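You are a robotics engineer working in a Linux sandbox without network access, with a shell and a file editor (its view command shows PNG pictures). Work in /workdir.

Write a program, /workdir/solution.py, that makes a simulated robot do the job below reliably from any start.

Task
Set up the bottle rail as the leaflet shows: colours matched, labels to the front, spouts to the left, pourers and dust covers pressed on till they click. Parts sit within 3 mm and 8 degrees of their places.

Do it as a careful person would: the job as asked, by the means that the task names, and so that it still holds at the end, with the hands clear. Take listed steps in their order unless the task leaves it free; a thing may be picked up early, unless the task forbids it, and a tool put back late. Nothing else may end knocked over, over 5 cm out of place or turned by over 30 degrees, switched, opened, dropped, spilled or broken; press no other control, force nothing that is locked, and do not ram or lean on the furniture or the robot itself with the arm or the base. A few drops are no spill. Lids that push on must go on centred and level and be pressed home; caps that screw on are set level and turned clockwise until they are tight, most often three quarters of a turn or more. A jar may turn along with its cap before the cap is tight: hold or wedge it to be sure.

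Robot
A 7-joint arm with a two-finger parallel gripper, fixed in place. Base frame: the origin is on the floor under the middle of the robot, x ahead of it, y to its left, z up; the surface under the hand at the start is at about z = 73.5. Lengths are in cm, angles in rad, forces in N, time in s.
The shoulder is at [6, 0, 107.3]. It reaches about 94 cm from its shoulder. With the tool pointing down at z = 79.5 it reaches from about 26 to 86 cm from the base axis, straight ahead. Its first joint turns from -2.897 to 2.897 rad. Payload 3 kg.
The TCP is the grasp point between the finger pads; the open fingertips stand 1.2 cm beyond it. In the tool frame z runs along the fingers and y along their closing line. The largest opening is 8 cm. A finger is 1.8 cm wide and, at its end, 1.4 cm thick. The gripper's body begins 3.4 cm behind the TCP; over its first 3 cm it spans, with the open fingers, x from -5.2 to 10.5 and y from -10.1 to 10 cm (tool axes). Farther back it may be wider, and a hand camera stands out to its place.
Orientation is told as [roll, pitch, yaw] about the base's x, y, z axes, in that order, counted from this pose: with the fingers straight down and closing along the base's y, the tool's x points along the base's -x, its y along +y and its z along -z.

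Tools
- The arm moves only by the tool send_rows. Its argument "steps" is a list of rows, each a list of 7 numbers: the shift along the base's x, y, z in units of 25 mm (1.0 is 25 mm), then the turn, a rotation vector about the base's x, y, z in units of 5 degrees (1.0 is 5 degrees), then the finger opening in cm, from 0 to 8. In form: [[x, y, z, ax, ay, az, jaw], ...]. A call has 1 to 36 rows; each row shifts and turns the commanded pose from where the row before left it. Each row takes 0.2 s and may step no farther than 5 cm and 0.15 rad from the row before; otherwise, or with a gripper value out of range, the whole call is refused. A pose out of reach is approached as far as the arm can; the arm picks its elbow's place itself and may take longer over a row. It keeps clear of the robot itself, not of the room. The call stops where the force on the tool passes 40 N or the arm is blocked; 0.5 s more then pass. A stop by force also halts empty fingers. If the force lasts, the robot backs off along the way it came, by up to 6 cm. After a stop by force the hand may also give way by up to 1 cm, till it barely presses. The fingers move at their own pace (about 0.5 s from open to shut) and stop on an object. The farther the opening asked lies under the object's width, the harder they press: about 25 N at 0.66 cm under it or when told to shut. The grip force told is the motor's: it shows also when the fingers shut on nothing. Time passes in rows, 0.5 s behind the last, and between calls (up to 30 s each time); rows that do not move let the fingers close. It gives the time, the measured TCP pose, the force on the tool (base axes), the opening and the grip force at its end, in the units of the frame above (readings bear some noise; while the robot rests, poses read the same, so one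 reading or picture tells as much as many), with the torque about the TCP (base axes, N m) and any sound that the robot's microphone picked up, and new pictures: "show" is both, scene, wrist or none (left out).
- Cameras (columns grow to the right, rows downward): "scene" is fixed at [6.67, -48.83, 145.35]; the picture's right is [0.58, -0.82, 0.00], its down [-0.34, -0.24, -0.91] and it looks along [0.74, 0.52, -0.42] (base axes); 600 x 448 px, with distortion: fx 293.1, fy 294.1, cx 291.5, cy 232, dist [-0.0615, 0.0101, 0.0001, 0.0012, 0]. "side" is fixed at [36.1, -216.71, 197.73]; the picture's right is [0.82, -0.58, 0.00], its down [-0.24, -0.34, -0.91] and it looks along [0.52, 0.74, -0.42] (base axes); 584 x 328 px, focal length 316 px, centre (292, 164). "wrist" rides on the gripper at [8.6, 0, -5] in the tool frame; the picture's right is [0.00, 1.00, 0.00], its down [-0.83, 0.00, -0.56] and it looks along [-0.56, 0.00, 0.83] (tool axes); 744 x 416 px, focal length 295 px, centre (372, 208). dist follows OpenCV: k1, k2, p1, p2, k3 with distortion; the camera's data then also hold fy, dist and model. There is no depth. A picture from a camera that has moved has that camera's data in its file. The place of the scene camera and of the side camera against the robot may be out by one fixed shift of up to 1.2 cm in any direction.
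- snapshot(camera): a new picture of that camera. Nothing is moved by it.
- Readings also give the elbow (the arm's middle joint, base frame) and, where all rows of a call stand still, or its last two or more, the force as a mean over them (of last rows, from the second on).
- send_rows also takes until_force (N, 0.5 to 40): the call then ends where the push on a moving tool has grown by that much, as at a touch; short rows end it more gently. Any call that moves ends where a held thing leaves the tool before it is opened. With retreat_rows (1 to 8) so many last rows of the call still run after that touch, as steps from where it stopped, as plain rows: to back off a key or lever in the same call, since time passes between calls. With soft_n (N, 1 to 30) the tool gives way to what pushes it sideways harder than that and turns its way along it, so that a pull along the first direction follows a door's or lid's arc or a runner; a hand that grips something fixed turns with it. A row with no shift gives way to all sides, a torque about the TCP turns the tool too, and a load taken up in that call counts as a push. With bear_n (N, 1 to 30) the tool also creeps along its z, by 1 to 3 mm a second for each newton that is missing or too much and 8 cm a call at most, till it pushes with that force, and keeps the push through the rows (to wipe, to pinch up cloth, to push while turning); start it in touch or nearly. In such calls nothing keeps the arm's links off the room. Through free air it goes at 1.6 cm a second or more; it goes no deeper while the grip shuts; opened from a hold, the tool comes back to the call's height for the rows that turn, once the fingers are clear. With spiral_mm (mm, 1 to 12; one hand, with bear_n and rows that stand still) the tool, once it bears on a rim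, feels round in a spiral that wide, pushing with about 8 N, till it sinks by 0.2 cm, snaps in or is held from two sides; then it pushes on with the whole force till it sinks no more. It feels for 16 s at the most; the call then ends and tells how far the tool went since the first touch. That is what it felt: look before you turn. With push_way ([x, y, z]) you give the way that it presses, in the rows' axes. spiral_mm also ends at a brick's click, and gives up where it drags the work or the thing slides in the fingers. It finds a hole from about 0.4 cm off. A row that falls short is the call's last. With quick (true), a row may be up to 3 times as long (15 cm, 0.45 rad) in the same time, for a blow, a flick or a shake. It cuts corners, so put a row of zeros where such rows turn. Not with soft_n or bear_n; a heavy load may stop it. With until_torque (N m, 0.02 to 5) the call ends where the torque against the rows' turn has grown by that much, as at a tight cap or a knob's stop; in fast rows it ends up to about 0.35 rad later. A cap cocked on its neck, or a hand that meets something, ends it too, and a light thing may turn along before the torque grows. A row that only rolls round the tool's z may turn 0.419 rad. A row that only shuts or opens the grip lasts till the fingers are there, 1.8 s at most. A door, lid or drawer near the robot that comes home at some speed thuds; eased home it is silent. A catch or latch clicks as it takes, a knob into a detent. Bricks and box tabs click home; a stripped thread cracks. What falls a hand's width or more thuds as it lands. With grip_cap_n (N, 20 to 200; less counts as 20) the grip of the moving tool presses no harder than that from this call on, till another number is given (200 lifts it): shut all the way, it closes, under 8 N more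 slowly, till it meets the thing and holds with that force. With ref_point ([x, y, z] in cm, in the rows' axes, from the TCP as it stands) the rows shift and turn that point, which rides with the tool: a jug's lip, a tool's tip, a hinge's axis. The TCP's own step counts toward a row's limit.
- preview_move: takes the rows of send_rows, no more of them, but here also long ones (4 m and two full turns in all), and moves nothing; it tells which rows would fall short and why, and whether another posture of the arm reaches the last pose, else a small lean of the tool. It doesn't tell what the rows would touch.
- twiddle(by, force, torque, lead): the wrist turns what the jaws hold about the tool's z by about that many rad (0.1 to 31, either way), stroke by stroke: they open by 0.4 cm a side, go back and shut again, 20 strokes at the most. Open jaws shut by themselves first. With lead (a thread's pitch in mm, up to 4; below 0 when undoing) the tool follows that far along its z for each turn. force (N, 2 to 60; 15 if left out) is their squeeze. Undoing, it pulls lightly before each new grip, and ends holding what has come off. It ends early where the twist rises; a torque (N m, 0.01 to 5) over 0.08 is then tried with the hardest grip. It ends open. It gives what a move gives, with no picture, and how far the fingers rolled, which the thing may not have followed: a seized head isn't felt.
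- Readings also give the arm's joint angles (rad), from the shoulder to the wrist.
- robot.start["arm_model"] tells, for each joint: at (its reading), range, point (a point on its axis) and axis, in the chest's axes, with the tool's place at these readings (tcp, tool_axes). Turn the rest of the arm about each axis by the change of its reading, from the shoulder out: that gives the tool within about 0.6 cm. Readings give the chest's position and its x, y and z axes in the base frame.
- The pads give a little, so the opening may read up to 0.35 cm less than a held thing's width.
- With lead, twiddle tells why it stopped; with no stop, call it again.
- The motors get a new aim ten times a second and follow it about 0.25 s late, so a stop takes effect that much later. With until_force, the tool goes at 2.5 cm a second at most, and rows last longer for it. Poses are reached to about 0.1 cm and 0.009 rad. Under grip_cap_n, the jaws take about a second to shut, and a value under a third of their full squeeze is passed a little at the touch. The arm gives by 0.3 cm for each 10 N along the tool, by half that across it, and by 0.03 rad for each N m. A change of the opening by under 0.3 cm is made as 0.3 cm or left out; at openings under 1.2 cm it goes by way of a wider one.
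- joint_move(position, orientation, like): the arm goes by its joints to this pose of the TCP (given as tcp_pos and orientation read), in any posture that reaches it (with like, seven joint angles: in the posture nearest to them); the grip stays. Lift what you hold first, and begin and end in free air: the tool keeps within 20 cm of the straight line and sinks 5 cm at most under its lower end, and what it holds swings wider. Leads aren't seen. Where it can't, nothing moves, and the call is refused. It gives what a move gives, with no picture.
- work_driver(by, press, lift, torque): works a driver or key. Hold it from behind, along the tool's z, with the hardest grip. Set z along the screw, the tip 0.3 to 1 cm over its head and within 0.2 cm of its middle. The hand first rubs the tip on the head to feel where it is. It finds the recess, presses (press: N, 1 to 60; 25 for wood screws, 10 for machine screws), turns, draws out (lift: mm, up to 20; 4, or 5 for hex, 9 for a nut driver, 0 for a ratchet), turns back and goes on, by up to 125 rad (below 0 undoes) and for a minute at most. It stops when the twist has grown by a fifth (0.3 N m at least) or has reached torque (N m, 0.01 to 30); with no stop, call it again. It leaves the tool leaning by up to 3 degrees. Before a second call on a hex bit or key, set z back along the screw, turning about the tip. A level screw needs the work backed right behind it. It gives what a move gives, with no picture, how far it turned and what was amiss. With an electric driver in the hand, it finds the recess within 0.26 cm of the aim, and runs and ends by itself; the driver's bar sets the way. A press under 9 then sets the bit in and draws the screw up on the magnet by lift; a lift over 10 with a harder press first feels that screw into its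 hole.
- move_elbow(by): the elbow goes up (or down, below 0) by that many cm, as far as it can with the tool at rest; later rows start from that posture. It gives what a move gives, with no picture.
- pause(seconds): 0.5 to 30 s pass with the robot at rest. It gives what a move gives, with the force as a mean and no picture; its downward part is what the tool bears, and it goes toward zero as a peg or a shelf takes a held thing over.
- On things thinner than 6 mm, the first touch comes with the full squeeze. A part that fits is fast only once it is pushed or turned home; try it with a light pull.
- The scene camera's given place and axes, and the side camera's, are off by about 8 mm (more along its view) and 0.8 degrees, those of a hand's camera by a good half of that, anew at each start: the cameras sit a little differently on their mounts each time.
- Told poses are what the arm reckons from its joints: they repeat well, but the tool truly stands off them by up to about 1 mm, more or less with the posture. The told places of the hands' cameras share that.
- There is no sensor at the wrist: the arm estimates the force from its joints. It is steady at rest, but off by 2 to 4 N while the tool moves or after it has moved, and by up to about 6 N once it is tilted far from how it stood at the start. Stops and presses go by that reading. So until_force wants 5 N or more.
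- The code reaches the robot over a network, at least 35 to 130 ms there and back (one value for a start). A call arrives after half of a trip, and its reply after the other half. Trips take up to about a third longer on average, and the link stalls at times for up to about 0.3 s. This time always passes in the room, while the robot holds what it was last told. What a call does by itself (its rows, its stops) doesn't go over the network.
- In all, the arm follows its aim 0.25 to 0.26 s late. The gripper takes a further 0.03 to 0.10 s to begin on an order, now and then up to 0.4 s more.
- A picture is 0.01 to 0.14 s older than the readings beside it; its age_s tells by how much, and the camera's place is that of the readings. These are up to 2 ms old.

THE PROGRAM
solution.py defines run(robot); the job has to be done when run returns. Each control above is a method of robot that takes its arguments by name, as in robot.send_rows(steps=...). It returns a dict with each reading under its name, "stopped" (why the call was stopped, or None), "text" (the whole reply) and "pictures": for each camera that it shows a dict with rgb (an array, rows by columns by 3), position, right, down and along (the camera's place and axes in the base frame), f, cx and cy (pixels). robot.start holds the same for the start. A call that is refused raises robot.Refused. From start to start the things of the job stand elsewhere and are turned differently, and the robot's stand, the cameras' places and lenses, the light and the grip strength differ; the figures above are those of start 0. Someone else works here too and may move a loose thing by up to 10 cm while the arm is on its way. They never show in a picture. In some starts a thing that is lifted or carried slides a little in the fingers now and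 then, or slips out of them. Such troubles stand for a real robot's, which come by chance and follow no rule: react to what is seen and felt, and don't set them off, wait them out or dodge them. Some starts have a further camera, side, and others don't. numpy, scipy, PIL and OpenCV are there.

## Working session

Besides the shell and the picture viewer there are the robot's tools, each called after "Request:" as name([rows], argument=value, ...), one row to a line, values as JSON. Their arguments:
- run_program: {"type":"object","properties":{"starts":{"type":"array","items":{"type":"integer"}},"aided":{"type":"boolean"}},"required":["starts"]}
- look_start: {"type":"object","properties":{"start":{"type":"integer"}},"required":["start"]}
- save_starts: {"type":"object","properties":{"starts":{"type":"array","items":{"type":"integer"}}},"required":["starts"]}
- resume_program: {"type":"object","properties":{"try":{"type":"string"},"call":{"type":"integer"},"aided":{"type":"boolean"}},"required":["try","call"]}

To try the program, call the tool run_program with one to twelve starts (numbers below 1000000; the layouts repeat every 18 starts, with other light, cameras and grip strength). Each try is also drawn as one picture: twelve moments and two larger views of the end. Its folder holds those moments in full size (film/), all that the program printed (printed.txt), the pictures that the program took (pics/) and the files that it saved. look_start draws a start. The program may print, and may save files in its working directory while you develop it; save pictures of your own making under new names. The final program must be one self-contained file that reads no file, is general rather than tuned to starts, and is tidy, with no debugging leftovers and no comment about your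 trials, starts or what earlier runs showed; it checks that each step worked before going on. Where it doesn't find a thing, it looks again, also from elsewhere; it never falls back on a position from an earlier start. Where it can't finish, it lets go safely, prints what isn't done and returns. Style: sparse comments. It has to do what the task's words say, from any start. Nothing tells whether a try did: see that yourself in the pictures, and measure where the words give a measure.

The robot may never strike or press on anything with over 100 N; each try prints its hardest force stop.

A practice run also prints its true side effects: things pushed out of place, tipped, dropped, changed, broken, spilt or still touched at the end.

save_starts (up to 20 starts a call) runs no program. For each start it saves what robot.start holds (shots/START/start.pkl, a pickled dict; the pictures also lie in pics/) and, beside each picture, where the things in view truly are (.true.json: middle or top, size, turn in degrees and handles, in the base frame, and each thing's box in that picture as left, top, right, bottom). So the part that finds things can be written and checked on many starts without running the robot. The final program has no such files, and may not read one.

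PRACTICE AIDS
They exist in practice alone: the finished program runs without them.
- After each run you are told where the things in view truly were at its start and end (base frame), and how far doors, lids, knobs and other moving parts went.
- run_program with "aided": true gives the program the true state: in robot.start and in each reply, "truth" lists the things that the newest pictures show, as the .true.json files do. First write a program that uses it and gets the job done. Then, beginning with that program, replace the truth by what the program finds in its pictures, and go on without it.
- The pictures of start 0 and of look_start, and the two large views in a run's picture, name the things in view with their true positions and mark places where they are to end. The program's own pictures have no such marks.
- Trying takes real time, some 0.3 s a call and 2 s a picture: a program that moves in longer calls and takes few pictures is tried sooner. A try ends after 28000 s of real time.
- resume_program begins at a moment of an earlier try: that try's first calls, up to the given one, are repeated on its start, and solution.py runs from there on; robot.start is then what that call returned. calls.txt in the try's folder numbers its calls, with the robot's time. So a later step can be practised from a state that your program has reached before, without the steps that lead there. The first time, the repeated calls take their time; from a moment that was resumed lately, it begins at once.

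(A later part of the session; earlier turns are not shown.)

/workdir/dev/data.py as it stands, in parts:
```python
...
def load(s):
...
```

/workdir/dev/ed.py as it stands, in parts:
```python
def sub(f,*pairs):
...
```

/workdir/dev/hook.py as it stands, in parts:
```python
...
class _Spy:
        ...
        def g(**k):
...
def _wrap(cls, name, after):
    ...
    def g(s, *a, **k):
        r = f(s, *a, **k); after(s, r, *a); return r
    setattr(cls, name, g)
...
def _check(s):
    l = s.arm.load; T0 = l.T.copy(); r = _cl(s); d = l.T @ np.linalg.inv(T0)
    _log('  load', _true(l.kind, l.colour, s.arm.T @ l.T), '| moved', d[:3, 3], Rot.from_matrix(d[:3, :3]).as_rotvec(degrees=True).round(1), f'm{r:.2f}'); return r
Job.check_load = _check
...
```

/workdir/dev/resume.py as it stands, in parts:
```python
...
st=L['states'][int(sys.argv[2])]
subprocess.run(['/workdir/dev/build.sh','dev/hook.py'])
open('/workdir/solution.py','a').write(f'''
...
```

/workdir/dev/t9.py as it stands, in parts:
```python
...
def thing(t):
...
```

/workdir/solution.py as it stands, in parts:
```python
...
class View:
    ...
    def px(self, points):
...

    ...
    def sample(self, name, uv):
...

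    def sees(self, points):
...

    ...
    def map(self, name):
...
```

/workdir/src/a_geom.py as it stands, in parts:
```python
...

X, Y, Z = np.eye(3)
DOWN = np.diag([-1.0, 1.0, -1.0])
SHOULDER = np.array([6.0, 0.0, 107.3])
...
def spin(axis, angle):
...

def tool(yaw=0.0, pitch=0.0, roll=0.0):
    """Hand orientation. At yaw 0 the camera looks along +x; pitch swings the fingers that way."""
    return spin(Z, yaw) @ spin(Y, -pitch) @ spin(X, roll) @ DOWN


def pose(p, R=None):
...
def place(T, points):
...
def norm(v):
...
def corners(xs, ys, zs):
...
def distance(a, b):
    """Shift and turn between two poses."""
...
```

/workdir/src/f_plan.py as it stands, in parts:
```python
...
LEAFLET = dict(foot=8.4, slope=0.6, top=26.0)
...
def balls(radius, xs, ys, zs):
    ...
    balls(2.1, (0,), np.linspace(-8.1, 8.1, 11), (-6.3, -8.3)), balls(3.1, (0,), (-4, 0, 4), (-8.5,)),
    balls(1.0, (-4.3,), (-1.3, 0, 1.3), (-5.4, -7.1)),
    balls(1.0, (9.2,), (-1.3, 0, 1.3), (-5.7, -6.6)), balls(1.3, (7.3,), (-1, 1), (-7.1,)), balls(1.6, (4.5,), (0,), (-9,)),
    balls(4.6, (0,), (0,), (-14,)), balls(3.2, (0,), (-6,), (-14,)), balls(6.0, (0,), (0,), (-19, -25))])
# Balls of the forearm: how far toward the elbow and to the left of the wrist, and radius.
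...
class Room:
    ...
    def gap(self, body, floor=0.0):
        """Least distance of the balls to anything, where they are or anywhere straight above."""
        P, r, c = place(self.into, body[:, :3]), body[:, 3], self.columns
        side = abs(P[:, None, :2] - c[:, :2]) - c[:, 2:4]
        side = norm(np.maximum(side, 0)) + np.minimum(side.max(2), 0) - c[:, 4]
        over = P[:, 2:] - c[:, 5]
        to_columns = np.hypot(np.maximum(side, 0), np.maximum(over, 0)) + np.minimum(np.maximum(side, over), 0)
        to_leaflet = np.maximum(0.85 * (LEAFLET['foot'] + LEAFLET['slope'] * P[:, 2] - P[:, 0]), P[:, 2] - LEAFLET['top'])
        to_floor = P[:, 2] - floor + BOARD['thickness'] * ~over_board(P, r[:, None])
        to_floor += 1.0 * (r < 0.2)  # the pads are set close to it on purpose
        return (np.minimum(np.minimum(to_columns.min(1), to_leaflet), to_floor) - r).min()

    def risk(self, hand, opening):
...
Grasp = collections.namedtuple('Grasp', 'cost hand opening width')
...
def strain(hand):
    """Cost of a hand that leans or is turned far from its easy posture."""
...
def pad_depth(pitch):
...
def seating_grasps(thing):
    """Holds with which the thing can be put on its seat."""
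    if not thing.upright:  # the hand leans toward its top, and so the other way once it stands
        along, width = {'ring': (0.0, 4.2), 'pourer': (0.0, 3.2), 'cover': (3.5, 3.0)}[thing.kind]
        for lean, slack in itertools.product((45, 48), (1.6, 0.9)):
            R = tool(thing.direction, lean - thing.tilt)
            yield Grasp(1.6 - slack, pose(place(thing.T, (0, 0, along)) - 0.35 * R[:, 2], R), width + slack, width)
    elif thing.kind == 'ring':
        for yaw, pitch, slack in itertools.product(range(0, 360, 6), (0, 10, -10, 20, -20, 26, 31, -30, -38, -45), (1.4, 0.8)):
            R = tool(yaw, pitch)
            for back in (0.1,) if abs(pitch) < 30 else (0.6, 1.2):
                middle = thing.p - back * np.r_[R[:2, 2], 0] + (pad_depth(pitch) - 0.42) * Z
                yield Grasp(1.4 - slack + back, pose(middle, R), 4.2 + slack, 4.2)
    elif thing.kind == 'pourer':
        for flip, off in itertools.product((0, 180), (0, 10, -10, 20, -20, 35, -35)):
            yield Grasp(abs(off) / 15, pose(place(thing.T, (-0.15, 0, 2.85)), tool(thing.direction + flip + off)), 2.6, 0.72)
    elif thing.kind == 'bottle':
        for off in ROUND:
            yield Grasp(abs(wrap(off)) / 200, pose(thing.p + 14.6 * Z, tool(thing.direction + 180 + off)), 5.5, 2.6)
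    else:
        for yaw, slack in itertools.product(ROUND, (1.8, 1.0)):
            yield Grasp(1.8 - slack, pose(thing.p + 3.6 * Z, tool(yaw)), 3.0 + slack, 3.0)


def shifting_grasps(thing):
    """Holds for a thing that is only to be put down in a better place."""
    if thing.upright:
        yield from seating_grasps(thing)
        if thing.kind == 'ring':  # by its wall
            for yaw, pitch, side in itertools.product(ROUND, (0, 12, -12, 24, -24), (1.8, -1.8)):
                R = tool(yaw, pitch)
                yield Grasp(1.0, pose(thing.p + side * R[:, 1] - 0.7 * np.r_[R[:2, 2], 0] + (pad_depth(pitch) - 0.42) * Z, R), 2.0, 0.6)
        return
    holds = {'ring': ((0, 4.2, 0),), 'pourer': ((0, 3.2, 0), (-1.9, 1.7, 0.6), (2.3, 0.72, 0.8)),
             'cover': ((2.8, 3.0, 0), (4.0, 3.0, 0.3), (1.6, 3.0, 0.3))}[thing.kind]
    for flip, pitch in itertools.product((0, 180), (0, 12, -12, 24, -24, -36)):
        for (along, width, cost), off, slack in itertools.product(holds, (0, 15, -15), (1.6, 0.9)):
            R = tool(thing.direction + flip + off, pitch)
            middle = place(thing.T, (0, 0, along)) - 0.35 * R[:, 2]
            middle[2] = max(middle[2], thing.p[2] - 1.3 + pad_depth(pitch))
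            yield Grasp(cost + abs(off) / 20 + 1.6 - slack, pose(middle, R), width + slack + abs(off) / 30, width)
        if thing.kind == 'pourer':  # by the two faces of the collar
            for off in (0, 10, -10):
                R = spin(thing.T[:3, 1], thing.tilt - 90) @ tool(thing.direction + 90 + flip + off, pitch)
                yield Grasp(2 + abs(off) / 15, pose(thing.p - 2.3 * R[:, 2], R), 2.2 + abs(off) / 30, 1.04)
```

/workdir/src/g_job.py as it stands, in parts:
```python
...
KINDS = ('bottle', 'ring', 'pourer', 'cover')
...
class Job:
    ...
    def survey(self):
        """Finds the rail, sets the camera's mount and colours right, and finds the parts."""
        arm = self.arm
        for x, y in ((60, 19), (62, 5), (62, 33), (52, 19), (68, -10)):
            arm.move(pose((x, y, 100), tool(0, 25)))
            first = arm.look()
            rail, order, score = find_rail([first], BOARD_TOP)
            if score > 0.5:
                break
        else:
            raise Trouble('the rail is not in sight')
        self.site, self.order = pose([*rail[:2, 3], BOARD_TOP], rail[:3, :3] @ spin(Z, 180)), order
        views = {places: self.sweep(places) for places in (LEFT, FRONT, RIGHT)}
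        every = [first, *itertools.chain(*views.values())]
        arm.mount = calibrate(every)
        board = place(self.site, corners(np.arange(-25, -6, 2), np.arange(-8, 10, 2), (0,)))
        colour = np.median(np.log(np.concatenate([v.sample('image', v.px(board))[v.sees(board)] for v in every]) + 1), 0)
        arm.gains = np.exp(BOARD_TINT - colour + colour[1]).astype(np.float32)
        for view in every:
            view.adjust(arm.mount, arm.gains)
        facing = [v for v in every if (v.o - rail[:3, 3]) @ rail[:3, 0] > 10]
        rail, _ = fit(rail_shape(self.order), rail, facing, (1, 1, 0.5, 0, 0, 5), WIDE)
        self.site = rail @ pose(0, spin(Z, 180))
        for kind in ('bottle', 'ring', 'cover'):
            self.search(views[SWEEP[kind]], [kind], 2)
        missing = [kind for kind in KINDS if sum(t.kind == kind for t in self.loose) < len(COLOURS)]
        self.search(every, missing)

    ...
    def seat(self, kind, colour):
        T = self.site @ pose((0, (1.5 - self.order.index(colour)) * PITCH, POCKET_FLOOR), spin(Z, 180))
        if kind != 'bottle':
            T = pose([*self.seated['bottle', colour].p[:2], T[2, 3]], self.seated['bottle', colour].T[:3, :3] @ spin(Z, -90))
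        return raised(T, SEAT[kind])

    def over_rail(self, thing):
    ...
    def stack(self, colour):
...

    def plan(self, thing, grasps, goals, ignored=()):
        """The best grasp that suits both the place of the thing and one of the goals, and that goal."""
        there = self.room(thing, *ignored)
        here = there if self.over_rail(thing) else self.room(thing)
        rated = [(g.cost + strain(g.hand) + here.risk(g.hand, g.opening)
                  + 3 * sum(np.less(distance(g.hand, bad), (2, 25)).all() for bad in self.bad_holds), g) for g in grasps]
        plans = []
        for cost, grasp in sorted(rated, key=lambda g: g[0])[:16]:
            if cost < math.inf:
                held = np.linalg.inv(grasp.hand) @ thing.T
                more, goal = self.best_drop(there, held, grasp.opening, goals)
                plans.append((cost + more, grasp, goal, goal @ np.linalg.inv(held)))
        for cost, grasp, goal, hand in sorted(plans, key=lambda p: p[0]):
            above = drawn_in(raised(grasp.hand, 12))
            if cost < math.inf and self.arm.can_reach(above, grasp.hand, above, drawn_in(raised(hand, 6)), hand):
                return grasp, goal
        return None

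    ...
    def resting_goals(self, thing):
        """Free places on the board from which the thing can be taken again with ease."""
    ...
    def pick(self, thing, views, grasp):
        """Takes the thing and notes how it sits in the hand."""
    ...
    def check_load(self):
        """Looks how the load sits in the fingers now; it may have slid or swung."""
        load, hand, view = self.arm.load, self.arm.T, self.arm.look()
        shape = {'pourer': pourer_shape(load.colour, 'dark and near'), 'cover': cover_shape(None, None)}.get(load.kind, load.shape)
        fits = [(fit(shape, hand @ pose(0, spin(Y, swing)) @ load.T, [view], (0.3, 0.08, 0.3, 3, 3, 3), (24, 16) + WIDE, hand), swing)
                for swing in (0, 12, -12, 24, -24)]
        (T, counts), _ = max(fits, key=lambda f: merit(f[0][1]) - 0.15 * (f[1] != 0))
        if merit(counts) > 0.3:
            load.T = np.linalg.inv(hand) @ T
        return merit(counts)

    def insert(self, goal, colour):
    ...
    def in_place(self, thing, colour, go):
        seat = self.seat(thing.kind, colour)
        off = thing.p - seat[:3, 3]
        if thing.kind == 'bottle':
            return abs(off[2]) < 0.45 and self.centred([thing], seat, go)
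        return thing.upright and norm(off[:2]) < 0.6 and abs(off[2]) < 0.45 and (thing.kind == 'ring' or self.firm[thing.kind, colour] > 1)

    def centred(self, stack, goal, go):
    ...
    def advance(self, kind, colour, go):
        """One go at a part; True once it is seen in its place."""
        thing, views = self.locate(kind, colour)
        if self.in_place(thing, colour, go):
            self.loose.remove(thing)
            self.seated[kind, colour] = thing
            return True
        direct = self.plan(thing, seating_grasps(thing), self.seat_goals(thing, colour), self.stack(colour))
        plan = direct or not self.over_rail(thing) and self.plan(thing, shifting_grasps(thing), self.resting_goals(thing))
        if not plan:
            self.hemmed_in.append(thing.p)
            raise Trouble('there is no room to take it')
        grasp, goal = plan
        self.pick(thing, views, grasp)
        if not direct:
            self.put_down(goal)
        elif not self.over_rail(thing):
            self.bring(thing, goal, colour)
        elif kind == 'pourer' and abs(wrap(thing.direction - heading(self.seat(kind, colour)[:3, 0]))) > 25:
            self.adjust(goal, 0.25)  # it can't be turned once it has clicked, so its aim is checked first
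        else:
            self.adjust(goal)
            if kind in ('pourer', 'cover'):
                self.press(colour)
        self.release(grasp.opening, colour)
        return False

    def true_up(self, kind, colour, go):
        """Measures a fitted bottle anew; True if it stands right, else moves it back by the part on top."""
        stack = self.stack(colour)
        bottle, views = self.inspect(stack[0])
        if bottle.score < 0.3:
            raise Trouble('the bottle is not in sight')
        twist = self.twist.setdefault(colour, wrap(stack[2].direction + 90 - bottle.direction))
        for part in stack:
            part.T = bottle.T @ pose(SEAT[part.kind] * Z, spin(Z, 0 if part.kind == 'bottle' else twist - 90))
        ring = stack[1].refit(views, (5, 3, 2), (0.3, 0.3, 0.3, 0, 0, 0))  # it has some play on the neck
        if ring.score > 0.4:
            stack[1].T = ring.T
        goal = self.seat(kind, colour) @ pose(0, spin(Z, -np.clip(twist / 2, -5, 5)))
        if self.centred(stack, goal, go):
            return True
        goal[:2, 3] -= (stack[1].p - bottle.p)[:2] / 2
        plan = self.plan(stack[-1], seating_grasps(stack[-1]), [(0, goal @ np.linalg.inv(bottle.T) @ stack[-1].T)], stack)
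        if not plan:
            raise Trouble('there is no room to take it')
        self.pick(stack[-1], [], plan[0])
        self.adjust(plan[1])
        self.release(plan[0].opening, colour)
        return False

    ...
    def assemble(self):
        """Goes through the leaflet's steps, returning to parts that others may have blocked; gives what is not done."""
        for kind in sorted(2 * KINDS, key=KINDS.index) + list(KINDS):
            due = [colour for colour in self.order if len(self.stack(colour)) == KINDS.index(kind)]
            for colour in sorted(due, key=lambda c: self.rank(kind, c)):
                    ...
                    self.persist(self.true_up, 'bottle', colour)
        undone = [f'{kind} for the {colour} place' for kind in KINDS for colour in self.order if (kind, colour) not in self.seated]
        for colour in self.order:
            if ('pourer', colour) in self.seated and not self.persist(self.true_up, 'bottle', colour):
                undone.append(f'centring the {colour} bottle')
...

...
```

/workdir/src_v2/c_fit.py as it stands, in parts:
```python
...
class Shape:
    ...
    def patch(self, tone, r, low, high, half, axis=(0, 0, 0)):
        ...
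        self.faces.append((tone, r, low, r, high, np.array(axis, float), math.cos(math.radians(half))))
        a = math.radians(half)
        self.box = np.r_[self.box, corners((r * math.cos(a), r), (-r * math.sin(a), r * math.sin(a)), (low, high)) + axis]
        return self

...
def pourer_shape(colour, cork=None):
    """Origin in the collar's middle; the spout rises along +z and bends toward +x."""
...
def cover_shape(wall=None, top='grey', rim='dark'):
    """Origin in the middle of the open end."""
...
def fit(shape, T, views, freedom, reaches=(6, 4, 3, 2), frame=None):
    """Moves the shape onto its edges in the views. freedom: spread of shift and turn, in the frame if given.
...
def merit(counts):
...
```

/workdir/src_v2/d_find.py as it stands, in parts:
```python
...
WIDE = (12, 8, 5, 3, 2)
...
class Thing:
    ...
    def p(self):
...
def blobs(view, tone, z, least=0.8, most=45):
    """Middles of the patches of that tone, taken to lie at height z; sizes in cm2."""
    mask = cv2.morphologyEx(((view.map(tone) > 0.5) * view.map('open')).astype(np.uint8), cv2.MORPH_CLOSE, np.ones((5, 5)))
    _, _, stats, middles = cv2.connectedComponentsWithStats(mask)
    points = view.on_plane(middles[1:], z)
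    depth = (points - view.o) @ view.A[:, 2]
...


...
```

```bash
cd /workdir/dev; cp -r ../src ../src_v3; python - <<'E'
from ed import *
sub('src/a_geom.py',
"X, Y, Z = np.eye(3)\n","Y, Z = np.eye(3)[1:]\n",
"def tool(yaw=0.0, pitch=0.0, roll=0.0):","def tool(yaw=0.0, pitch=0.0):",
" @ spin(X, roll) @ DOWN"," @ DOWN")
sub('src/c_fit.py',
"""        a = math.radians(half)
        self.box = np.r_[self.box, corners((r * math.cos(a), r), (-r * math.sin(a), r * math.sin(a)), (low, high)) + axis]
""","""        back, side = r * math.cos(math.radians(half)), r * math.sin(math.radians(half))
        self.box = np.r_[self.box, corners((back, r), (-side, side), (low, high)) + axis]
""")
sub('src/d_find.py',
"""    mask = cv2.morphologyEx(((view.map(tone) > 0.5) * view.map('open')).astype(np.uint8), cv2.MORPH_CLOSE, np.ones((5, 5)))
    _, _, stats, middles = cv2.connectedComponentsWithStats(mask)
""","""    mask = ((view.map(tone) > 0.5) * view.map('open')).astype(np.uint8)
    _, _, stats, middles = cv2.connectedComponentsWithStats(cv2.morphologyEx(mask, cv2.MORPH_CLOSE, np.ones((5, 5))))
""")
sub('src/f_plan.py',
"""    balls(1.0, (-4.3,), (-1.3, 0, 1.3), (-5.4, -7.1)),
    balls(1.0, (9.2,), (-1.3, 0, 1.3), (-5.7, -6.6)), balls(1.3, (7.3,), (-1, 1), (-7.1,)), balls(1.6, (4.5,), (0,), (-9,)),
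""","""    balls(1.0, (-4.3,), (-1.3, 0, 1.3), (-5.4, -7.1)), balls(1.0, (9.2,), (-1.3, 0, 1.3), (-5.7, -6.6)),
    balls(1.3, (7.3,), (-1, 1), (-7.1,)), balls(1.6, (4.5,), (0,), (-9,)),
""",
"""        to_leaflet = np.maximum(0.85 * (LEAFLET['foot'] + LEAFLET['slope'] * P[:, 2] - P[:, 0]), P[:, 2] - LEAFLET['top'])
""","""        before = LEAFLET['foot'] + LEAFLET['slope'] * P[:, 2] - P[:, 0]
        to_leaflet = np.maximum(0.85 * before, P[:, 2] - LEAFLET['top'])
""",
"""        for yaw, pitch, slack in itertools.product(range(0, 360, 6), (0, 10, -10, 20, -20, 26, 31, -30, -38, -45), (1.4, 0.8)):
""","""        pitches = (0, 10, -10, 20, -20, 26, 31, -30, -38, -45)
        for yaw, pitch, slack in itertools.product(range(0, 360, 6), pitches, (1.4, 0.8)):
""",
"""            yield Grasp(abs(off) / 15, pose(place(thing.T, (-0.15, 0, 2.85)), tool(thing.direction + flip + off)), 2.6, 0.72)
""","""            hand = pose(place(thing.T, (-0.15, 0, 2.85)), tool(thing.direction + flip + off))
            yield Grasp(abs(off) / 15, hand, 2.6, 0.72)
""",
"""                yield Grasp(1.0, pose(thing.p + side * R[:, 1] - 0.7 * np.r_[R[:2, 2], 0] + (pad_depth(pitch) - 0.42) * Z, R), 2.0, 0.6)
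""","""                middle = thing.p + side * R[:, 1] - 0.7 * np.r_[R[:2, 2], 0] + (pad_depth(pitch) - 0.42) * Z
                yield Grasp(1.0, pose(middle, R), 2.0, 0.6)
""")
sub('src/g_job.py',
"""        colour = np.median(np.log(np.concatenate([v.sample('image', v.px(board))[v.sees(board)] for v in every]) + 1), 0)
""","""        wood = np.concatenate([v.sample('image', v.px(board))[v.sees(board)] for v in every])
        colour = np.median(np.log(wood + 1), 0)
""",
"""            T = pose([*self.seated['bottle', colour].p[:2], T[2, 3]], self.seated['bottle', colour].T[:3, :3] @ spin(Z, -90))
""","""            bottle = self.seated['bottle', colour]
            T = pose([*bottle.p[:2], T[2, 3]], bottle.T[:3, :3] @ spin(Z, -90))
""",
"""        rated = [(g.cost + strain(g.hand) + here.risk(g.hand, g.opening)
                  + 3 * sum(np.less(distance(g.hand, bad), (2, 25)).all() for bad in self.bad_holds), g) for g in grasps]
""","""        rated = [(g.cost + strain(g.hand) + here.risk(g.hand, g.opening) + 3 * self.misses(g.hand), g) for g in grasps]
""",
"""    def plan(self, thing, grasps, goals, ignored=()):
""","""    def misses(self, hand):
        return sum(np.less(distance(hand, bad), (2, 25)).all() for bad in self.bad_holds)

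    def plan(self, thing, grasps, goals, ignored=()):
""",
"""        shape = {'pourer': pourer_shape(load.colour, 'dark and near'), 'cover': cover_shape(None, None)}.get(load.kind, load.shape)
        fits = [(fit(shape, hand @ pose(0, spin(Y, swing)) @ load.T, [view], (0.3, 0.08, 0.3, 3, 3, 3), (24, 16) + WIDE, hand), swing)
                for swing in (0, 12, -12, 24, -24)]
""","""        close_up = {'pourer': pourer_shape(load.colour, 'dark and near'), 'cover': cover_shape(None, None)}
        shape, freedom = close_up.get(load.kind, load.shape), (0.3, 0.08, 0.3, 3, 3, 3)
        fits = [(fit(shape, hand @ pose(0, spin(Y, swing)) @ load.T, [view], freedom, (24, 16) + WIDE, hand), swing)
                for swing in (0, 12, -12, 24, -24)]
""",
"""            load.T = np.linalg.inv(hand) @ T
        return merit(counts)
""","""            load.T = np.linalg.inv(hand) @ T
""",
"""        return thing.upright and norm(off[:2]) < 0.6 and abs(off[2]) < 0.45 and (thing.kind == 'ring' or self.firm[thing.kind, colour] > 1)
""","""        home = thing.kind == 'ring' or self.firm[thing.kind, colour] > 1
        return home and thing.upright and norm(off[:2]) < 0.6 and abs(off[2]) < 0.45
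""",
"""        plan = direct or not self.over_rail(thing) and self.plan(thing, shifting_grasps(thing), self.resting_goals(thing))
        if not plan:
""","""        plan = direct
        if not plan and not self.over_rail(thing):
            plan = self.plan(thing, shifting_grasps(thing), self.resting_goals(thing))
        if not plan:
""",
"""        plan = self.plan(stack[-1], seating_grasps(stack[-1]), [(0, goal @ np.linalg.inv(bottle.T) @ stack[-1].T)], stack)
""","""        top = stack[-1]
        plan = self.plan(top, seating_grasps(top), [(0, goal @ np.linalg.inv(bottle.T) @ top.T)], stack)
""",
"""        self.pick(stack[-1], [], plan[0])
""","""        self.pick(top, [], plan[0])
""",
"""        undone = [f'{kind} for the {colour} place' for kind in KINDS for colour in self.order if (kind, colour) not in self.seated]
""","""        undone = [f'{kind} for the {colour} place' for kind in KINDS for colour in self.order
                  if (kind, colour) not in self.seated]
""")
sub('dev/hook.py', ", f'm{r:.2f}'); return r", "); return r")
E
./build.sh; awk 'length>120' ../solution.py; grep -n "\bX\b" ../solution.py hook.py; grep -n "#" ../solution.py | cut -c1-170; timeout 500 ./par.sh t11.py | cut -c1-60 | grep -c "" ; grep -c "NO PLAN\|LOOP\|Error" /tmp/o0.txt /tmp/o1.txt
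```

```text
23:# ---------------------------------------------------------------- geometry
75:# ---------------------------------------------------------------- pictures
79:# hue round the board's own colour, its spread, and the saturation at which the tone begins and is full
82:DARK_WIDTHS = {'dark': 25, 'dark and near': 75}  # pixels
202:# ---------------------------------------------------------------- shapes and their fit to pictures
206:SPOUT = np.array([(-0.24, 0, 1.3, 0.4), (-0.24, 0, 2.71, 0.4), (0.74, 0, 4.9, 0.28)])  # foot, knee, tip; radius last
373:# ---------------------------------------------------------------- finding things
377:# How each part can rest: the tilt of its axis, and the height of its origin.
558:# ---------------------------------------------------------------- the arm
616:        self.load = None  # the thing in the fingers, in the hand's frame
670:        for _ in range(4):  # one stop alone may be a mere brush
709:# ---------------------------------------------------------------- room for the arm
711:# The work place in the rail's frame. A column is: middle x and y, half sizes x and y, radius round that, top.
717:# Cylinders along each part's axis: from, to, radius.
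752:# Balls of the forearm: how far toward the elbow and to the left of the wrist, and radius.
801:        to_floor += 1.0 * (r < 0.2)  # the pads are set close to it on purpose
809:# ---------------------------------------------------------------- ways to take a thing
827:    if not thing.upright:  # the hand leans toward its top, and so the other way once it stands
855:        if thing.kind == 'ring':  # by its wall
869:        if thing.kind == 'pourer':  # by the two faces of the collar
875:# ---------------------------------------------------------------- the job
879:# Height of each part's origin over the bottle's foot, and how far above that it first meets its seat.
882:# Places to look from, in the rail's frame: x, y, z, yaw, pitch.
896:        self.firm = collections.Counter()  # 2 for a part that has clicked, 1 for each full push without a click
897:        self.twist = {}  # of each pourer against its bottle
900:    # ---- moving
946:    # ---- finding
1064:    # ---- planning
1110:    # ---- handling
1157:            if kind == 'cover':  # the spout's tip leans to the left
1219:    # ---- the steps
1255:            self.adjust(goal, 0.25)  # it can't be turned once it has clicked, so its aim is checked first
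1272:        ring = stack[1].refit(views, (5, 3, 2), (0.3, 0.3, 0.3, 0, 0, 0))  # it has some play on the neck
18
/tmp/o0.txt:0
/tmp/o1.txt:0
```

Request:
run_program(starts=[190,191,192,193,194,195,196,197,200,206])

```text
start 190: the program ran to its end; ended at 1440 s after 819 calls; force stops 0; side effects: none; picture: runs/029_start190/film.png
truly, at the start (base frame, cm): house gin bottle middle [69.0, -13.0, 82.6], turned -78.0 degrees; green neck ring middle [58.8, 39.3, 75.0], turned 108.0 degrees; house rum bottle middle [60.5, -8.0, 82.6], turned -110.0 degrees; red neck ring middle [73.3, 48.2, 75.0], turned -173.0 degrees; house vodka bottle middle [69.0, -3.0, 82.6], turned -65.0 degrees; blue neck ring middle [71.9, 41.7, 75.0], turned -15.0 degrees; house tequila bottle middle [60.5, -18.0, 82.6], turned -98.0 degrees; yellow neck ring middle [63.1, 59.0, 75.0], turned -75.0 degrees; green pourer middle [52.5, 47.0, 78.2], turned -50.0 degrees; dust cover middle [53.0, 9.9, 75.9], turned 73.0 degrees; red pourer middle [51.0, 32.0, 78.2], turned -150.0 degrees; dust cover middle [51.0, 1.0, 76.9], turned -90.0 degrees; blue pourer middle [51.4, 60.1, 76.0], turned -47.0 degrees; dust cover middle [51.0, -6.0, 76.9], turned -90.0 degrees; yellow pourer middle [52.5, 39.5, 78.2], turned -15.0 degrees; dust cover middle [51.0, -13.0, 76.9], turned -90.0 degrees
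truly, at the end (base frame, cm): house gin bottle middle [71.9, 29.4, 83.2], turned -90.0 degrees; green neck ring middle [71.9, 29.4, 88.3], turned -144.0 degrees; house rum bottle middle [71.9, 22.5, 83.2], turned -88.0 degrees; red neck ring middle [71.9, 22.5, 88.3], turned -137.0 degrees; house vodka bottle middle [71.9, 15.5, 83.2], turned -90.0 degrees; blue neck ring middle [71.9, 15.5, 88.3], turned -15.0 degrees; house tequila bottle middle [71.9, 8.4, 83.2], turned -91.0 degrees; yellow neck ring middle [71.9, 8.5, 88.3], turned -96.0 degrees; green pourer middle [71.9, 29.4, 93.5], turned -89.0 degrees; dust cover middle [71.9, 8.4, 95.0], turned -180.0 degrees; red pourer middle [71.9, 22.5, 93.5], turned -85.0 degrees; dust cover middle [71.9, 29.4, 95.0], turned -100.0 degrees; blue pourer middle [51.7, 60.5, 76.0], turned 42.0 degrees; dust cover middle [71.9, 22.5, 95.0], turned -78.0 degrees; yellow pourer middle [71.9, 8.4, 93.5], turned -90.0 degrees; dust cover middle [51.6, -9.0, 75.9], turned -2.0 degrees
blue pourer: there is no room to take it
blue pourer: there is no room to take it
blue pourer: there is no room to take it
blue pourer: there is no room to take it
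yellow cover: it slipped out of the fingers
blue pourer: there is no room to take it
blue pourer: there is no room to take it
Not done: pourer for the blue place, cover for the blue place

start 191: the program ran to its end; ended at 1425 s after 884 calls; force stops 0; side effects: none; picture: runs/029_start191/film.png
truly, at the start (base frame, cm): house gin bottle middle [69.0, -18.0, 82.6], turned -78.0 degrees; green neck ring middle [61.5, 29.3, 75.0], turned 125.0 degrees; house rum bottle middle [60.5, -13.0, 82.6], turned -110.0 degrees; red neck ring middle [74.3, 50.6, 75.0], turned -152.0 degrees; house vodka bottle middle [69.0, -8.0, 82.6], turned -65.0 degrees; blue neck ring middle [61.3, 17.1, 75.0], turned 99.0 degrees; house tequila bottle middle [60.5, -23.0, 82.6], turned -98.0 degrees; yellow neck ring middle [64.1, 54.6, 75.0], turned -121.0 degrees; green pourer middle [52.5, 42.0, 78.2], turned -50.0 degrees; dust cover middle [50.6, 1.8, 75.9], turned -152.0 degrees; red pourer middle [51.0, 27.0, 78.2], turned -150.0 degrees; dust cover middle [51.0, -4.0, 76.9], turned -90.0 degrees; blue pourer middle [52.5, 49.5, 78.2], turned -70.0 degrees; dust cover middle [51.0, -11.0, 76.9], turned -90.0 degrees; yellow pourer middle [52.5, 34.5, 78.2], turned -15.0 degrees; dust cover middle [51.0, -18.0, 76.9], turned -90.0 degrees
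truly, at the end (base frame, cm): house gin bottle middle [71.8, 24.4, 83.2], turned -89.0 degrees; green neck ring middle [71.8, 24.3, 88.3], turned -145.0 degrees; house rum bottle middle [71.8, 17.5, 83.2], turned -87.0 degrees; red neck ring middle [71.8, 17.5, 88.3], turned -139.0 degrees; house vodka bottle middle [71.7, 10.5, 83.2], turned -90.0 degrees; blue neck ring middle [71.7, 10.4, 88.3], turned -172.0 degrees; house tequila bottle middle [71.8, 3.4, 83.2], turned -88.0 degrees; yellow neck ring middle [71.8, 3.6, 88.3], turned -139.0 degrees; green pourer middle [71.8, 24.4, 93.5], turned -89.0 degrees; dust cover middle [71.8, 3.4, 95.0], turned -168.0 degrees; red pourer middle [71.8, 17.5, 93.5], turned -89.0 degrees; dust cover middle [71.8, 24.4, 95.0], turned 1.0 degrees; blue pourer middle [71.7, 10.5, 93.5], turned -91.0 degrees; dust cover middle [71.8, 17.5, 95.0], turned -87.0 degrees; yellow pourer middle [71.8, 3.4, 93.5], turned -89.0 degrees; dust cover middle [71.7, 10.5, 95.0], turned -1.0 degrees
red pourer: it does not go in
green cover: it has been moved
The rail is set up.

start 192: the program ran to its end; ended at 1181 s after 724 calls; force stops 0; side effects: none; picture: runs/029_start192/film.png
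truly, at the start (base frame, cm): house gin bottle middle [69.0, -13.0, 82.6], turned -78.0 degrees; green neck ring middle [60.0, 58.2, 75.0], turned -62.0 degrees; house rum bottle middle [58.7, -9.5, 82.6], turned 60.0 degrees; red neck ring middle [69.4, 54.2, 75.0], turned 156.0 degrees; house vodka bottle middle [69.0, -3.0, 82.6], turned -65.0 degrees; blue neck ring middle [61.0, 24.2, 75.0], turned 59.0 degrees; house tequila bottle middle [59.4, -18.1, 82.6], turned -70.0 degrees; yellow neck ring middle [47.1, 60.3, 75.0], turned -176.0 degrees; green pourer middle [52.5, 47.0, 78.2], turned -50.0 degrees; dust cover middle [51.0, 8.0, 76.9], turned -90.0 degrees; red pourer middle [51.0, 32.0, 78.2], turned -150.0 degrees; dust cover middle [51.0, 1.0, 76.9], turned -90.0 degrees; blue pourer middle [52.5, 54.5, 78.2], turned -70.0 degrees; dust cover middle [51.0, -6.0, 76.9], turned -90.0 degrees; yellow pourer middle [52.5, 39.5, 78.2], turned -15.0 degrees; dust cover middle [49.3, -13.2, 75.9], turned -160.0 degrees
truly, at the end (base frame, cm): house gin bottle middle [71.8, 29.5, 83.2], turned -90.0 degrees; green neck ring middle [71.8, 29.5, 88.3], turned -83.0 degrees; house rum bottle middle [71.8, 22.4, 83.2], turned -90.0 degrees; red neck ring middle [71.7, 22.4, 88.3], turned -174.0 degrees; house vodka bottle middle [71.9, 15.7, 83.2], turned -90.0 degrees; blue neck ring middle [71.8, 15.6, 88.3], turned 147.0 degrees; house tequila bottle middle [71.9, 8.4, 83.2], turned -88.0 degrees; yellow neck ring middle [71.9, 8.4, 88.3], turned -82.0 degrees; green pourer middle [71.8, 29.5, 93.5], turned -89.0 degrees; dust cover middle [71.8, 29.5, 95.0], turned -111.0 degrees; red pourer middle [71.8, 22.4, 93.5], turned -90.0 degrees; dust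 cover middle [71.8, 22.4, 95.0], turned -89.0 degrees; blue pourer middle [71.9, 15.7, 93.5], turned -89.0 degrees; dust cover middle [71.9, 15.7, 95.0], turned -78.0 degrees; yellow pourer middle [71.9, 8.4, 93.5], turned -88.0 degrees; dust cover middle [71.9, 8.4, 95.0], turned 105.0 degrees
The rail is set up.

start 193: the program ran to its end; ended at 1106 s after 681 calls; force stops 0; side effects: none; picture: runs/029_start193/film.png
truly, at the start (base frame, cm): house gin bottle middle [69.0, -13.0, 82.6], turned -78.0 degrees; green neck ring middle [63.3, 59.4, 75.0], turned 9.0 degrees; house rum bottle middle [60.5, -8.0, 82.6], turned -110.0 degrees; red neck ring middle [62.3, 19.1, 75.0], turned -28.0 degrees; house vodka bottle middle [69.0, -3.0, 82.6], turned -65.0 degrees; blue neck ring middle [74.2, 55.6, 75.0], turned -49.0 degrees; house tequila bottle middle [60.5, -18.0, 82.6], turned -98.0 degrees; yellow neck ring middle [59.2, 44.0, 75.0], turned 132.0 degrees; green pourer middle [52.5, 47.0, 78.2], turned -50.0 degrees; dust cover middle [51.0, 8.0, 76.9], turned -90.0 degrees; red pourer middle [51.0, 32.0, 78.2], turned -150.0 degrees; dust cover middle [51.0, 1.0, 76.9], turned -90.0 degrees; blue pourer middle [52.5, 54.5, 78.2], turned -70.0 degrees; dust cover middle [51.0, -6.0, 76.9], turned -90.0 degrees; yellow pourer middle [52.5, 39.5, 78.2], turned -15.0 degrees; dust cover middle [51.0, -13.0, 76.9], turned -90.0 degrees
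truly, at the end (base frame, cm): house gin bottle middle [71.9, 29.6, 83.2], turned -91.0 degrees; green neck ring middle [71.9, 29.6, 88.3], turned -11.0 degrees; house rum bottle middle [71.8, 22.5, 83.2], turned -91.0 degrees; red neck ring middle [71.8, 22.5, 88.3], turned 61.0 degrees; house vodka bottle middle [71.8, 15.5, 83.2], turned -90.0 degrees; blue neck ring middle [71.9, 15.6, 88.3], turned -18.0 degrees; house tequila bottle middle [71.9, 8.6, 83.2], turned -89.0 degrees; yellow neck ring middle [71.9, 8.6, 88.3], turned 114.0 degrees; green pourer middle [71.9, 29.6, 93.5], turned -91.0 degrees; dust cover middle [71.9, 29.6, 95.0], turned -101.0 degrees; red pourer middle [71.8, 22.5, 93.5], turned -90.0 degrees; dust cover middle [71.8, 22.5, 95.0], turned -91.0 degrees; blue pourer middle [71.8, 15.5, 93.5], turned -90.0 degrees; dust cover middle [71.8, 15.5, 95.0], turned -90.0 degrees; yellow pourer middle [71.9, 8.6, 93.5], turned -89.0 degrees; dust cover middle [71.9, 8.6, 95.0], turned 1.0 degrees
yellow ring: the grip missed
The rail is set up.

start 194: the program ran to its end; ended at 1284 s after 803 calls; force stops 0; side effects: none; picture: runs/029_start194/film.png
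truly, at the start (base frame, cm): house gin bottle middle [69.0, -13.0, 82.6], turned -78.0 degrees; green neck ring middle [58.6, 33.1, 75.0], turned -162.0 degrees; house rum bottle middle [60.5, -8.0, 82.6], turned -110.0 degrees; red neck ring middle [68.8, 55.0, 75.0], turned 54.0 degrees; house vodka bottle middle [70.7, -4.7, 82.6], turned -97.0 degrees; blue neck ring middle [73.8, 42.5, 75.0], turned -33.0 degrees; house tequila bottle middle [60.5, -18.0, 82.6], turned -98.0 degrees; yellow neck ring middle [61.0, 48.0, 75.0], turned -90.0 degrees; green pourer middle [59.1, 43.4, 76.0], turned -35.0 degrees; dust cover middle [51.0, 8.0, 76.9], turned -90.0 degrees; red pourer middle [51.0, 32.0, 78.2], turned -150.0 degrees; dust cover middle [51.0, 1.0, 76.9], turned -90.0 degrees; blue pourer middle [52.5, 54.5, 78.2], turned -70.0 degrees; dust cover middle [52.6, -4.8, 75.9], turned 165.0 degrees; yellow pourer middle [52.5, 39.5, 78.2], turned -15.0 degrees; dust cover middle [51.0, -13.0, 76.9], turned -90.0 degrees
truly, at the end (base frame, cm): house gin bottle middle [71.7, 29.5, 83.2], turned -90.0 degrees; green neck ring middle [71.8, 29.6, 88.3], turned 109.0 degrees; house rum bottle middle [71.7, 22.5, 83.2], turned -90.0 degrees; red neck ring middle [71.7, 22.6, 88.3], turned 34.0 degrees; house vodka bottle middle [71.8, 15.6, 83.2], turned -89.0 degrees; blue neck ring middle [71.8, 15.7, 88.3], turned -4.0 degrees; house tequila bottle middle [71.8, 8.5, 83.2], turned -88.0 degrees; yellow neck ring middle [71.8, 8.6, 88.3], turned -117.0 degrees; green pourer middle [71.7, 29.5, 93.5], turned -90.0 degrees; dust cover middle [71.7, 29.5, 95.0], turned -109.0 degrees; red pourer middle [71.7, 22.5, 93.5], turned -89.0 degrees; dust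 cover middle [71.7, 22.5, 95.0], turned 0.0 degrees; blue pourer middle [71.8, 15.6, 93.5], turned -88.0 degrees; dust cover middle [71.8, 8.5, 95.0], turned 102.0 degrees; yellow pourer middle [71.8, 8.5, 93.5], turned -89.0 degrees; dust cover middle [71.8, 15.6, 95.0], turned -86.0 degrees
The rail is set up.

start 195: the program ran to its end; ended at 1372 s after 835 calls; force stops 1, the hardest at 40 N; side effects: none; picture: runs/029_start195/film.png
truly, at the start (base frame, cm): house gin bottle middle [69.0, -13.0, 82.6], turned -78.0 degrees; green neck ring middle [59.9, 49.8, 75.0], turned -28.0 degrees; house rum bottle middle [59.7, -6.8, 82.6], turned 62.0 degrees; red neck ring middle [73.3, 46.5, 75.0], turned 8.0 degrees; house vodka bottle middle [69.0, -3.0, 82.6], turned -65.0 degrees; blue neck ring middle [71.3, 39.0, 75.0], turned 21.0 degrees; house tequila bottle middle [60.5, -18.0, 82.6], turned -98.0 degrees; yellow neck ring middle [66.2, 56.9, 75.0], turned -10.0 degrees; green pourer middle [52.5, 47.0, 78.2], turned -50.0 degrees; dust cover middle [48.9, 9.9, 75.9], turned -53.0 degrees; red pourer middle [51.0, 32.0, 78.2], turned -150.0 degrees; dust cover middle [51.0, 1.0, 76.9], turned -90.0 degrees; blue pourer middle [52.2, 58.3, 76.0], turned 155.0 degrees; dust cover middle [49.1, -6.1, 75.9], turned -17.0 degrees; yellow pourer middle [52.5, 39.5, 78.2], turned -15.0 degrees; dust cover middle [50.2, -12.4, 75.9], turned -51.0 degrees
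truly, at the end (base frame, cm): house gin bottle middle [71.9, 29.6, 83.2], turned -88.0 degrees; green neck ring middle [71.8, 29.6, 88.3], turned -37.0 degrees; house rum bottle middle [71.9, 22.6, 83.2], turned -91.0 degrees; red neck ring middle [71.8, 22.6, 88.3], turned 87.0 degrees; house vodka bottle middle [71.8, 15.5, 83.2], turned -91.0 degrees; blue neck ring middle [71.8, 15.6, 88.3], turned 119.0 degrees; house tequila bottle middle [71.9, 8.6, 83.2], turned -89.0 degrees; yellow neck ring middle [72.0, 8.7, 88.3], turned -31.0 degrees; green pourer middle [71.9, 29.6, 93.5], turned -89.0 degrees; dust cover middle [71.9, 22.6, 95.0], turned 179.0 degrees; red pourer middle [71.9, 22.6, 93.5], turned -89.0 degrees; dust cover middle [71.9, 29.6, 95.0], turned -118.0 degrees; blue pourer middle [71.8, 15.5, 93.5], turned -92.0 degrees; dust cover middle [71.8, 15.5, 95.0], turned -178.0 degrees; yellow pourer middle [71.9, 8.6, 93.5], turned -89.0 degrees; dust cover middle [71.9, 8.6, 95.0], turned -179.0 degrees
The rail is set up.

start 196: the program ran to its end; ended at 1747 s after 1012 calls; force stops 0; side effects: none; picture: runs/029_start196/film.png
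truly, at the start (base frame, cm): house gin bottle middle [69.8, -12.8, 82.6], turned 106.0 degrees; green neck ring middle [58.4, 36.5, 75.0], turned -93.0 degrees; house rum bottle middle [58.8, -6.8, 82.6], turned -33.0 degrees; red neck ring middle [75.5, 53.5, 75.0], turned -19.0 degrees; house vodka bottle middle [69.0, -3.0, 82.6], turned -65.0 degrees; blue neck ring middle [71.3, 37.5, 75.0], turned 97.0 degrees; house tequila bottle middle [60.5, -18.0, 82.6], turned -98.0 degrees; yellow neck ring middle [45.7, 57.8, 75.0], turned -159.0 degrees; green pourer middle [52.5, 47.0, 78.2], turned -50.0 degrees; dust cover middle [52.4, 6.4, 75.9], turned -68.0 degrees; red pourer middle [51.0, 32.0, 78.2], turned -150.0 degrees; dust cover middle [51.0, 1.0, 76.9], turned -90.0 degrees; blue pourer middle [52.9, 58.4, 76.0], turned -64.0 degrees; dust cover middle [50.5, -4.4, 75.9], turned -70.0 degrees; yellow pourer middle [52.5, 39.5, 78.2], turned -15.0 degrees; dust cover middle [51.0, -13.0, 76.9], turned -90.0 degrees
truly, at the end (base frame, cm): house gin bottle middle [71.8, 29.6, 83.2], turned -90.0 degrees; green neck ring middle [71.8, 29.6, 88.3], turned 107.0 degrees; house rum bottle middle [71.8, 22.6, 83.2], turned -91.0 degrees; red neck ring middle [71.8, 22.6, 88.3], turned 61.0 degrees; house vodka bottle middle [71.8, 15.5, 83.2], turned -92.0 degrees; blue neck ring middle [71.8, 15.6, 88.3], turned -164.0 degrees; house tequila bottle middle [71.8, 8.5, 83.2], turned -88.0 degrees; yellow neck ring middle [71.8, 8.5, 88.3], turned -143.0 degrees; green pourer middle [71.8, 29.6, 93.5], turned -89.0 degrees; dust cover middle [71.8, 15.5, 95.0], turned 178.0 degrees; red pourer middle [71.8, 22.6, 93.5], turned -88.0 degrees; dust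 cover middle [71.8, 29.6, 95.0], turned 0.0 degrees; blue pourer middle [71.8, 15.5, 93.5], turned -90.0 degrees; dust cover middle [71.8, 8.5, 95.0], turned -178.0 degrees; yellow pourer middle [71.8, 8.5, 93.5], turned -89.0 degrees; dust cover middle [71.8, 22.6, 95.0], turned 0.0 degrees
yellow ring: it slipped out of the fingers
red pourer: it slipped out of the fingers
green cover: it has been moved
The rail is set up.

start 197: the program ran to its end; ended at 1380 s after 843 calls; force stops 0; side effects: none; picture: runs/029_start197/film.png
truly, at the start (base frame, cm): house gin bottle middle [69.0, -23.0, 82.6], turned -78.0 degrees; green neck ring middle [59.9, 49.4, 75.0], turned -129.0 degrees; house rum bottle middle [60.4, -16.3, 82.6], turned 70.0 degrees; red neck ring middle [71.3, 34.2, 75.0], turned -128.0 degrees; house vodka bottle middle [69.0, -13.0, 82.6], turned -65.0 degrees; blue neck ring middle [72.3, 45.4, 75.0], turned -24.0 degrees; house tequila bottle middle [60.5, -28.0, 82.6], turned -98.0 degrees; yellow neck ring middle [61.0, 38.0, 75.0], turned -90.0 degrees; green pourer middle [55.5, 35.3, 76.0], turned -44.0 degrees; dust cover middle [51.0, -2.0, 76.9], turned -90.0 degrees; red pourer middle [51.0, 22.0, 78.2], turned -150.0 degrees; dust cover middle [52.7, -7.9, 75.9], turned -54.0 degrees; blue pourer middle [52.5, 44.5, 78.2], turned -70.0 degrees; dust cover middle [51.0, -16.0, 76.9], turned -90.0 degrees; yellow pourer middle [52.5, 29.5, 78.2], turned -15.0 degrees; dust cover middle [51.0, -23.0, 76.9], turned -90.0 degrees
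truly, at the end (base frame, cm): house gin bottle middle [71.8, 19.5, 83.2], turned -89.0 degrees; green neck ring middle [71.7, 19.6, 88.3], turned 32.0 degrees; house rum bottle middle [71.8, 12.5, 83.2], turned -89.0 degrees; red neck ring middle [71.7, 12.5, 88.3], turned -37.0 degrees; house vodka bottle middle [71.7, 5.5, 83.2], turned -90.0 degrees; blue neck ring middle [71.7, 5.6, 88.3], turned -44.0 degrees; house tequila bottle middle [71.7, -1.5, 83.2], turned -89.0 degrees; yellow neck ring middle [71.8, -1.5, 88.3], turned -49.0 degrees; green pourer middle [71.8, 19.5, 93.5], turned -88.0 degrees; dust cover middle [71.8, 19.5, 95.0], turned 0.0 degrees; red pourer middle [71.8, 12.5, 93.5], turned -88.0 degrees; dust cover middle [71.7, -1.5, 95.0], turned 38.0 degrees; blue pourer middle [71.7, 5.5, 93.5], turned -89.0 degrees; dust cover middle [71.8, 12.5, 95.0], turned -88.0 degrees; yellow pourer middle [71.7, -1.5, 93.5], turned -90.0 degrees; dust cover middle [71.7, 5.5, 95.0], turned 0.0 degrees
The rail is set up.

start 200: the program ran to its end; ended at 1166 s after 711 calls; force stops 0; side effects: none; picture: runs/029_start200/film.png
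truly, at the start (base frame, cm): house gin bottle middle [69.0, -8.0, 82.6], turned -78.0 degrees; green neck ring middle [67.5, 46.7, 75.0], turned 88.0 degrees; house rum bottle middle [60.3, -1.1, 82.6], turned 99.0 degrees; house vodka bottle middle [69.0, 2.0, 82.6], turned -65.0 degrees; blue neck ring middle [74.4, 42.1, 75.0], turned 176.0 degrees; house tequila bottle middle [60.5, -13.0, 82.6], turned -98.0 degrees; yellow neck ring middle [45.1, 63.4, 75.0], turned 141.0 degrees; green pourer middle [52.5, 52.0, 78.2], turned -50.0 degrees; dust cover middle [51.0, 13.0, 76.9], turned -90.0 degrees; red pourer middle [51.0, 37.0, 78.2], turned -150.0 degrees; dust cover middle [51.0, 6.0, 76.9], turned -90.0 degrees; dust cover middle [51.0, -1.0, 76.9], turned -90.0 degrees; yellow pourer middle [52.5, 44.5, 78.2], turned -15.0 degrees; dust cover middle [51.0, -8.0, 76.9], turned -90.0 degrees; small wooden bin middle [67.5, -29.0, 77.2], turned -90.0 degrees; bottle board middle [61.5, 24.0, 74.8], turned -90.0 degrees
truly, at the end (base frame, cm): house gin bottle middle [71.9, 34.5, 83.2], turned -90.0 degrees; green neck ring middle [71.8, 34.4, 88.3], turned 88.0 degrees; house rum bottle middle [71.8, 27.6, 83.2], turned -89.0 degrees; red neck ring middle [71.8, 27.6, 88.3], turned -64.0 degrees; house vodka bottle middle [71.9, 20.5, 83.2], turned -90.0 degrees; blue neck ring middle [72.0, 20.5, 88.3], turned 96.0 degrees; house tequila bottle middle [71.7, 13.5, 83.2], turned -91.0 degrees; yellow neck ring middle [71.7, 13.6, 88.3], turned 169.0 degrees; green pourer middle [71.9, 34.5, 93.5], turned -89.0 degrees; dust cover middle [71.9, 34.5, 95.0], turned -99.0 degrees; red pourer middle [71.8, 27.6, 93.5], turned -88.0 degrees; dust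 cover middle [71.8, 27.6, 95.0], turned -89.0 degrees; blue pourer middle [71.9, 20.5, 93.5], turned -90.0 degrees; dust cover middle [71.9, 20.5, 95.0], turned -89.0 degrees; yellow pourer middle [71.7, 13.5, 93.5], turned -93.0 degrees; dust cover middle [71.7, 13.5, 95.0], turned -1.0 degrees
The rail is set up.

start 206: the program ran to its end; ended at 1259 s after 771 calls; force stops 0; side effects: none; picture: runs/029_start206/film.png
truly, at the start (base frame, cm): house gin bottle middle [74.0, -13.0, 82.6], turned -78.0 degrees; green neck ring middle [69.3, 58.2, 75.0], turned -165.0 degrees; house rum bottle middle [65.5, -8.0, 82.6], turned -110.0 degrees; red neck ring middle [74.0, 46.1, 75.0], turned 24.0 degrees; house vodka bottle middle [74.0, -3.0, 82.6], turned -65.0 degrees; blue neck ring middle [76.0, 37.2, 75.0], turned -63.0 degrees; house tequila bottle middle [65.5, -18.0, 82.6], turned -98.0 degrees; yellow neck ring middle [67.5, 35.0, 75.0], turned 81.0 degrees; green pourer middle [59.1, 51.9, 76.0], turned -141.0 degrees; dust cover middle [56.0, 8.0, 76.9], turned -90.0 degrees; red pourer middle [56.0, 32.0, 78.2], turned -150.0 degrees; dust cover middle [56.0, 1.0, 76.9], turned -90.0 degrees; blue pourer middle [58.7, 59.8, 76.0], turned -35.0 degrees; dust cover middle [56.0, -6.0, 76.9], turned -90.0 degrees; yellow pourer middle [57.5, 39.5, 78.2], turned -15.0 degrees; dust cover middle [56.0, -13.0, 76.9], turned -90.0 degrees
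truly, at the end (base frame, cm): house gin bottle middle [76.7, 29.4, 83.2], turned -90.0 degrees; green neck ring middle [76.7, 29.5, 88.3], turned -165.0 degrees; house rum bottle middle [76.8, 22.4, 83.2], turned -90.0 degrees; red neck ring middle [76.7, 22.4, 88.3], turned 124.0 degrees; house vodka bottle middle [76.8, 15.5, 83.2], turned -87.0 degrees; blue neck ring middle [76.8, 15.5, 88.3], turned 61.0 degrees; house tequila bottle middle [76.7, 8.4, 83.2], turned -90.0 degrees; yellow neck ring middle [76.7, 8.5, 88.3], turned 10.0 degrees; green pourer middle [76.7, 29.4, 93.5], turned -88.0 degrees; dust cover middle [76.7, 29.4, 95.0], turned -109.0 degrees; red pourer middle [76.8, 22.4, 93.5], turned -88.0 degrees; dust cover middle [76.8, 22.4, 95.0], turned -90.0 degrees; blue pourer middle [76.8, 15.5, 93.5], turned -85.0 degrees; dust cover middle [76.8, 15.5, 95.0], turned -85.0 degrees; yellow pourer middle [76.7, 8.4, 93.5], turned -90.0 degrees; dust cover middle [76.7, 8.4, 95.0], turned 0.0 degrees
The rail is set up.
```

```bash
cd /workdir; cp solution.py dev/solution_v3.py; rm -rf src_v3; cp -r src src_v3; ls runs/029_start190 runs/029_start190/pics | head -30; ls runs/029_start190/pics | wc -l; cat runs/029_start195/printed.txt; grep -v "send_rows$\|snapshot$\|preview_move$" runs/029_start195/calls.txt | head
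```

```text
runs/029_start190:
calls.txt
film
film.png
pics
printed.txt
solution.py

runs/029_start190/pics:
000_scene.json
000_scene.png
000_side.json
000_side.png
000_wrist.json
000_wrist.png
002_wrist.json
002_wrist.png
004_wrist.json
004_wrist.png
007_wrist.json
007_wrist.png
009_wrist.json
009_wrist.png
012_wrist.json
012_wrist.png
014_wrist.json
014_wrist.png
017_wrist.json
017_wrist.png
019_wrist.json
430
The rail is set up.
786 1296.7 s joint_move
```

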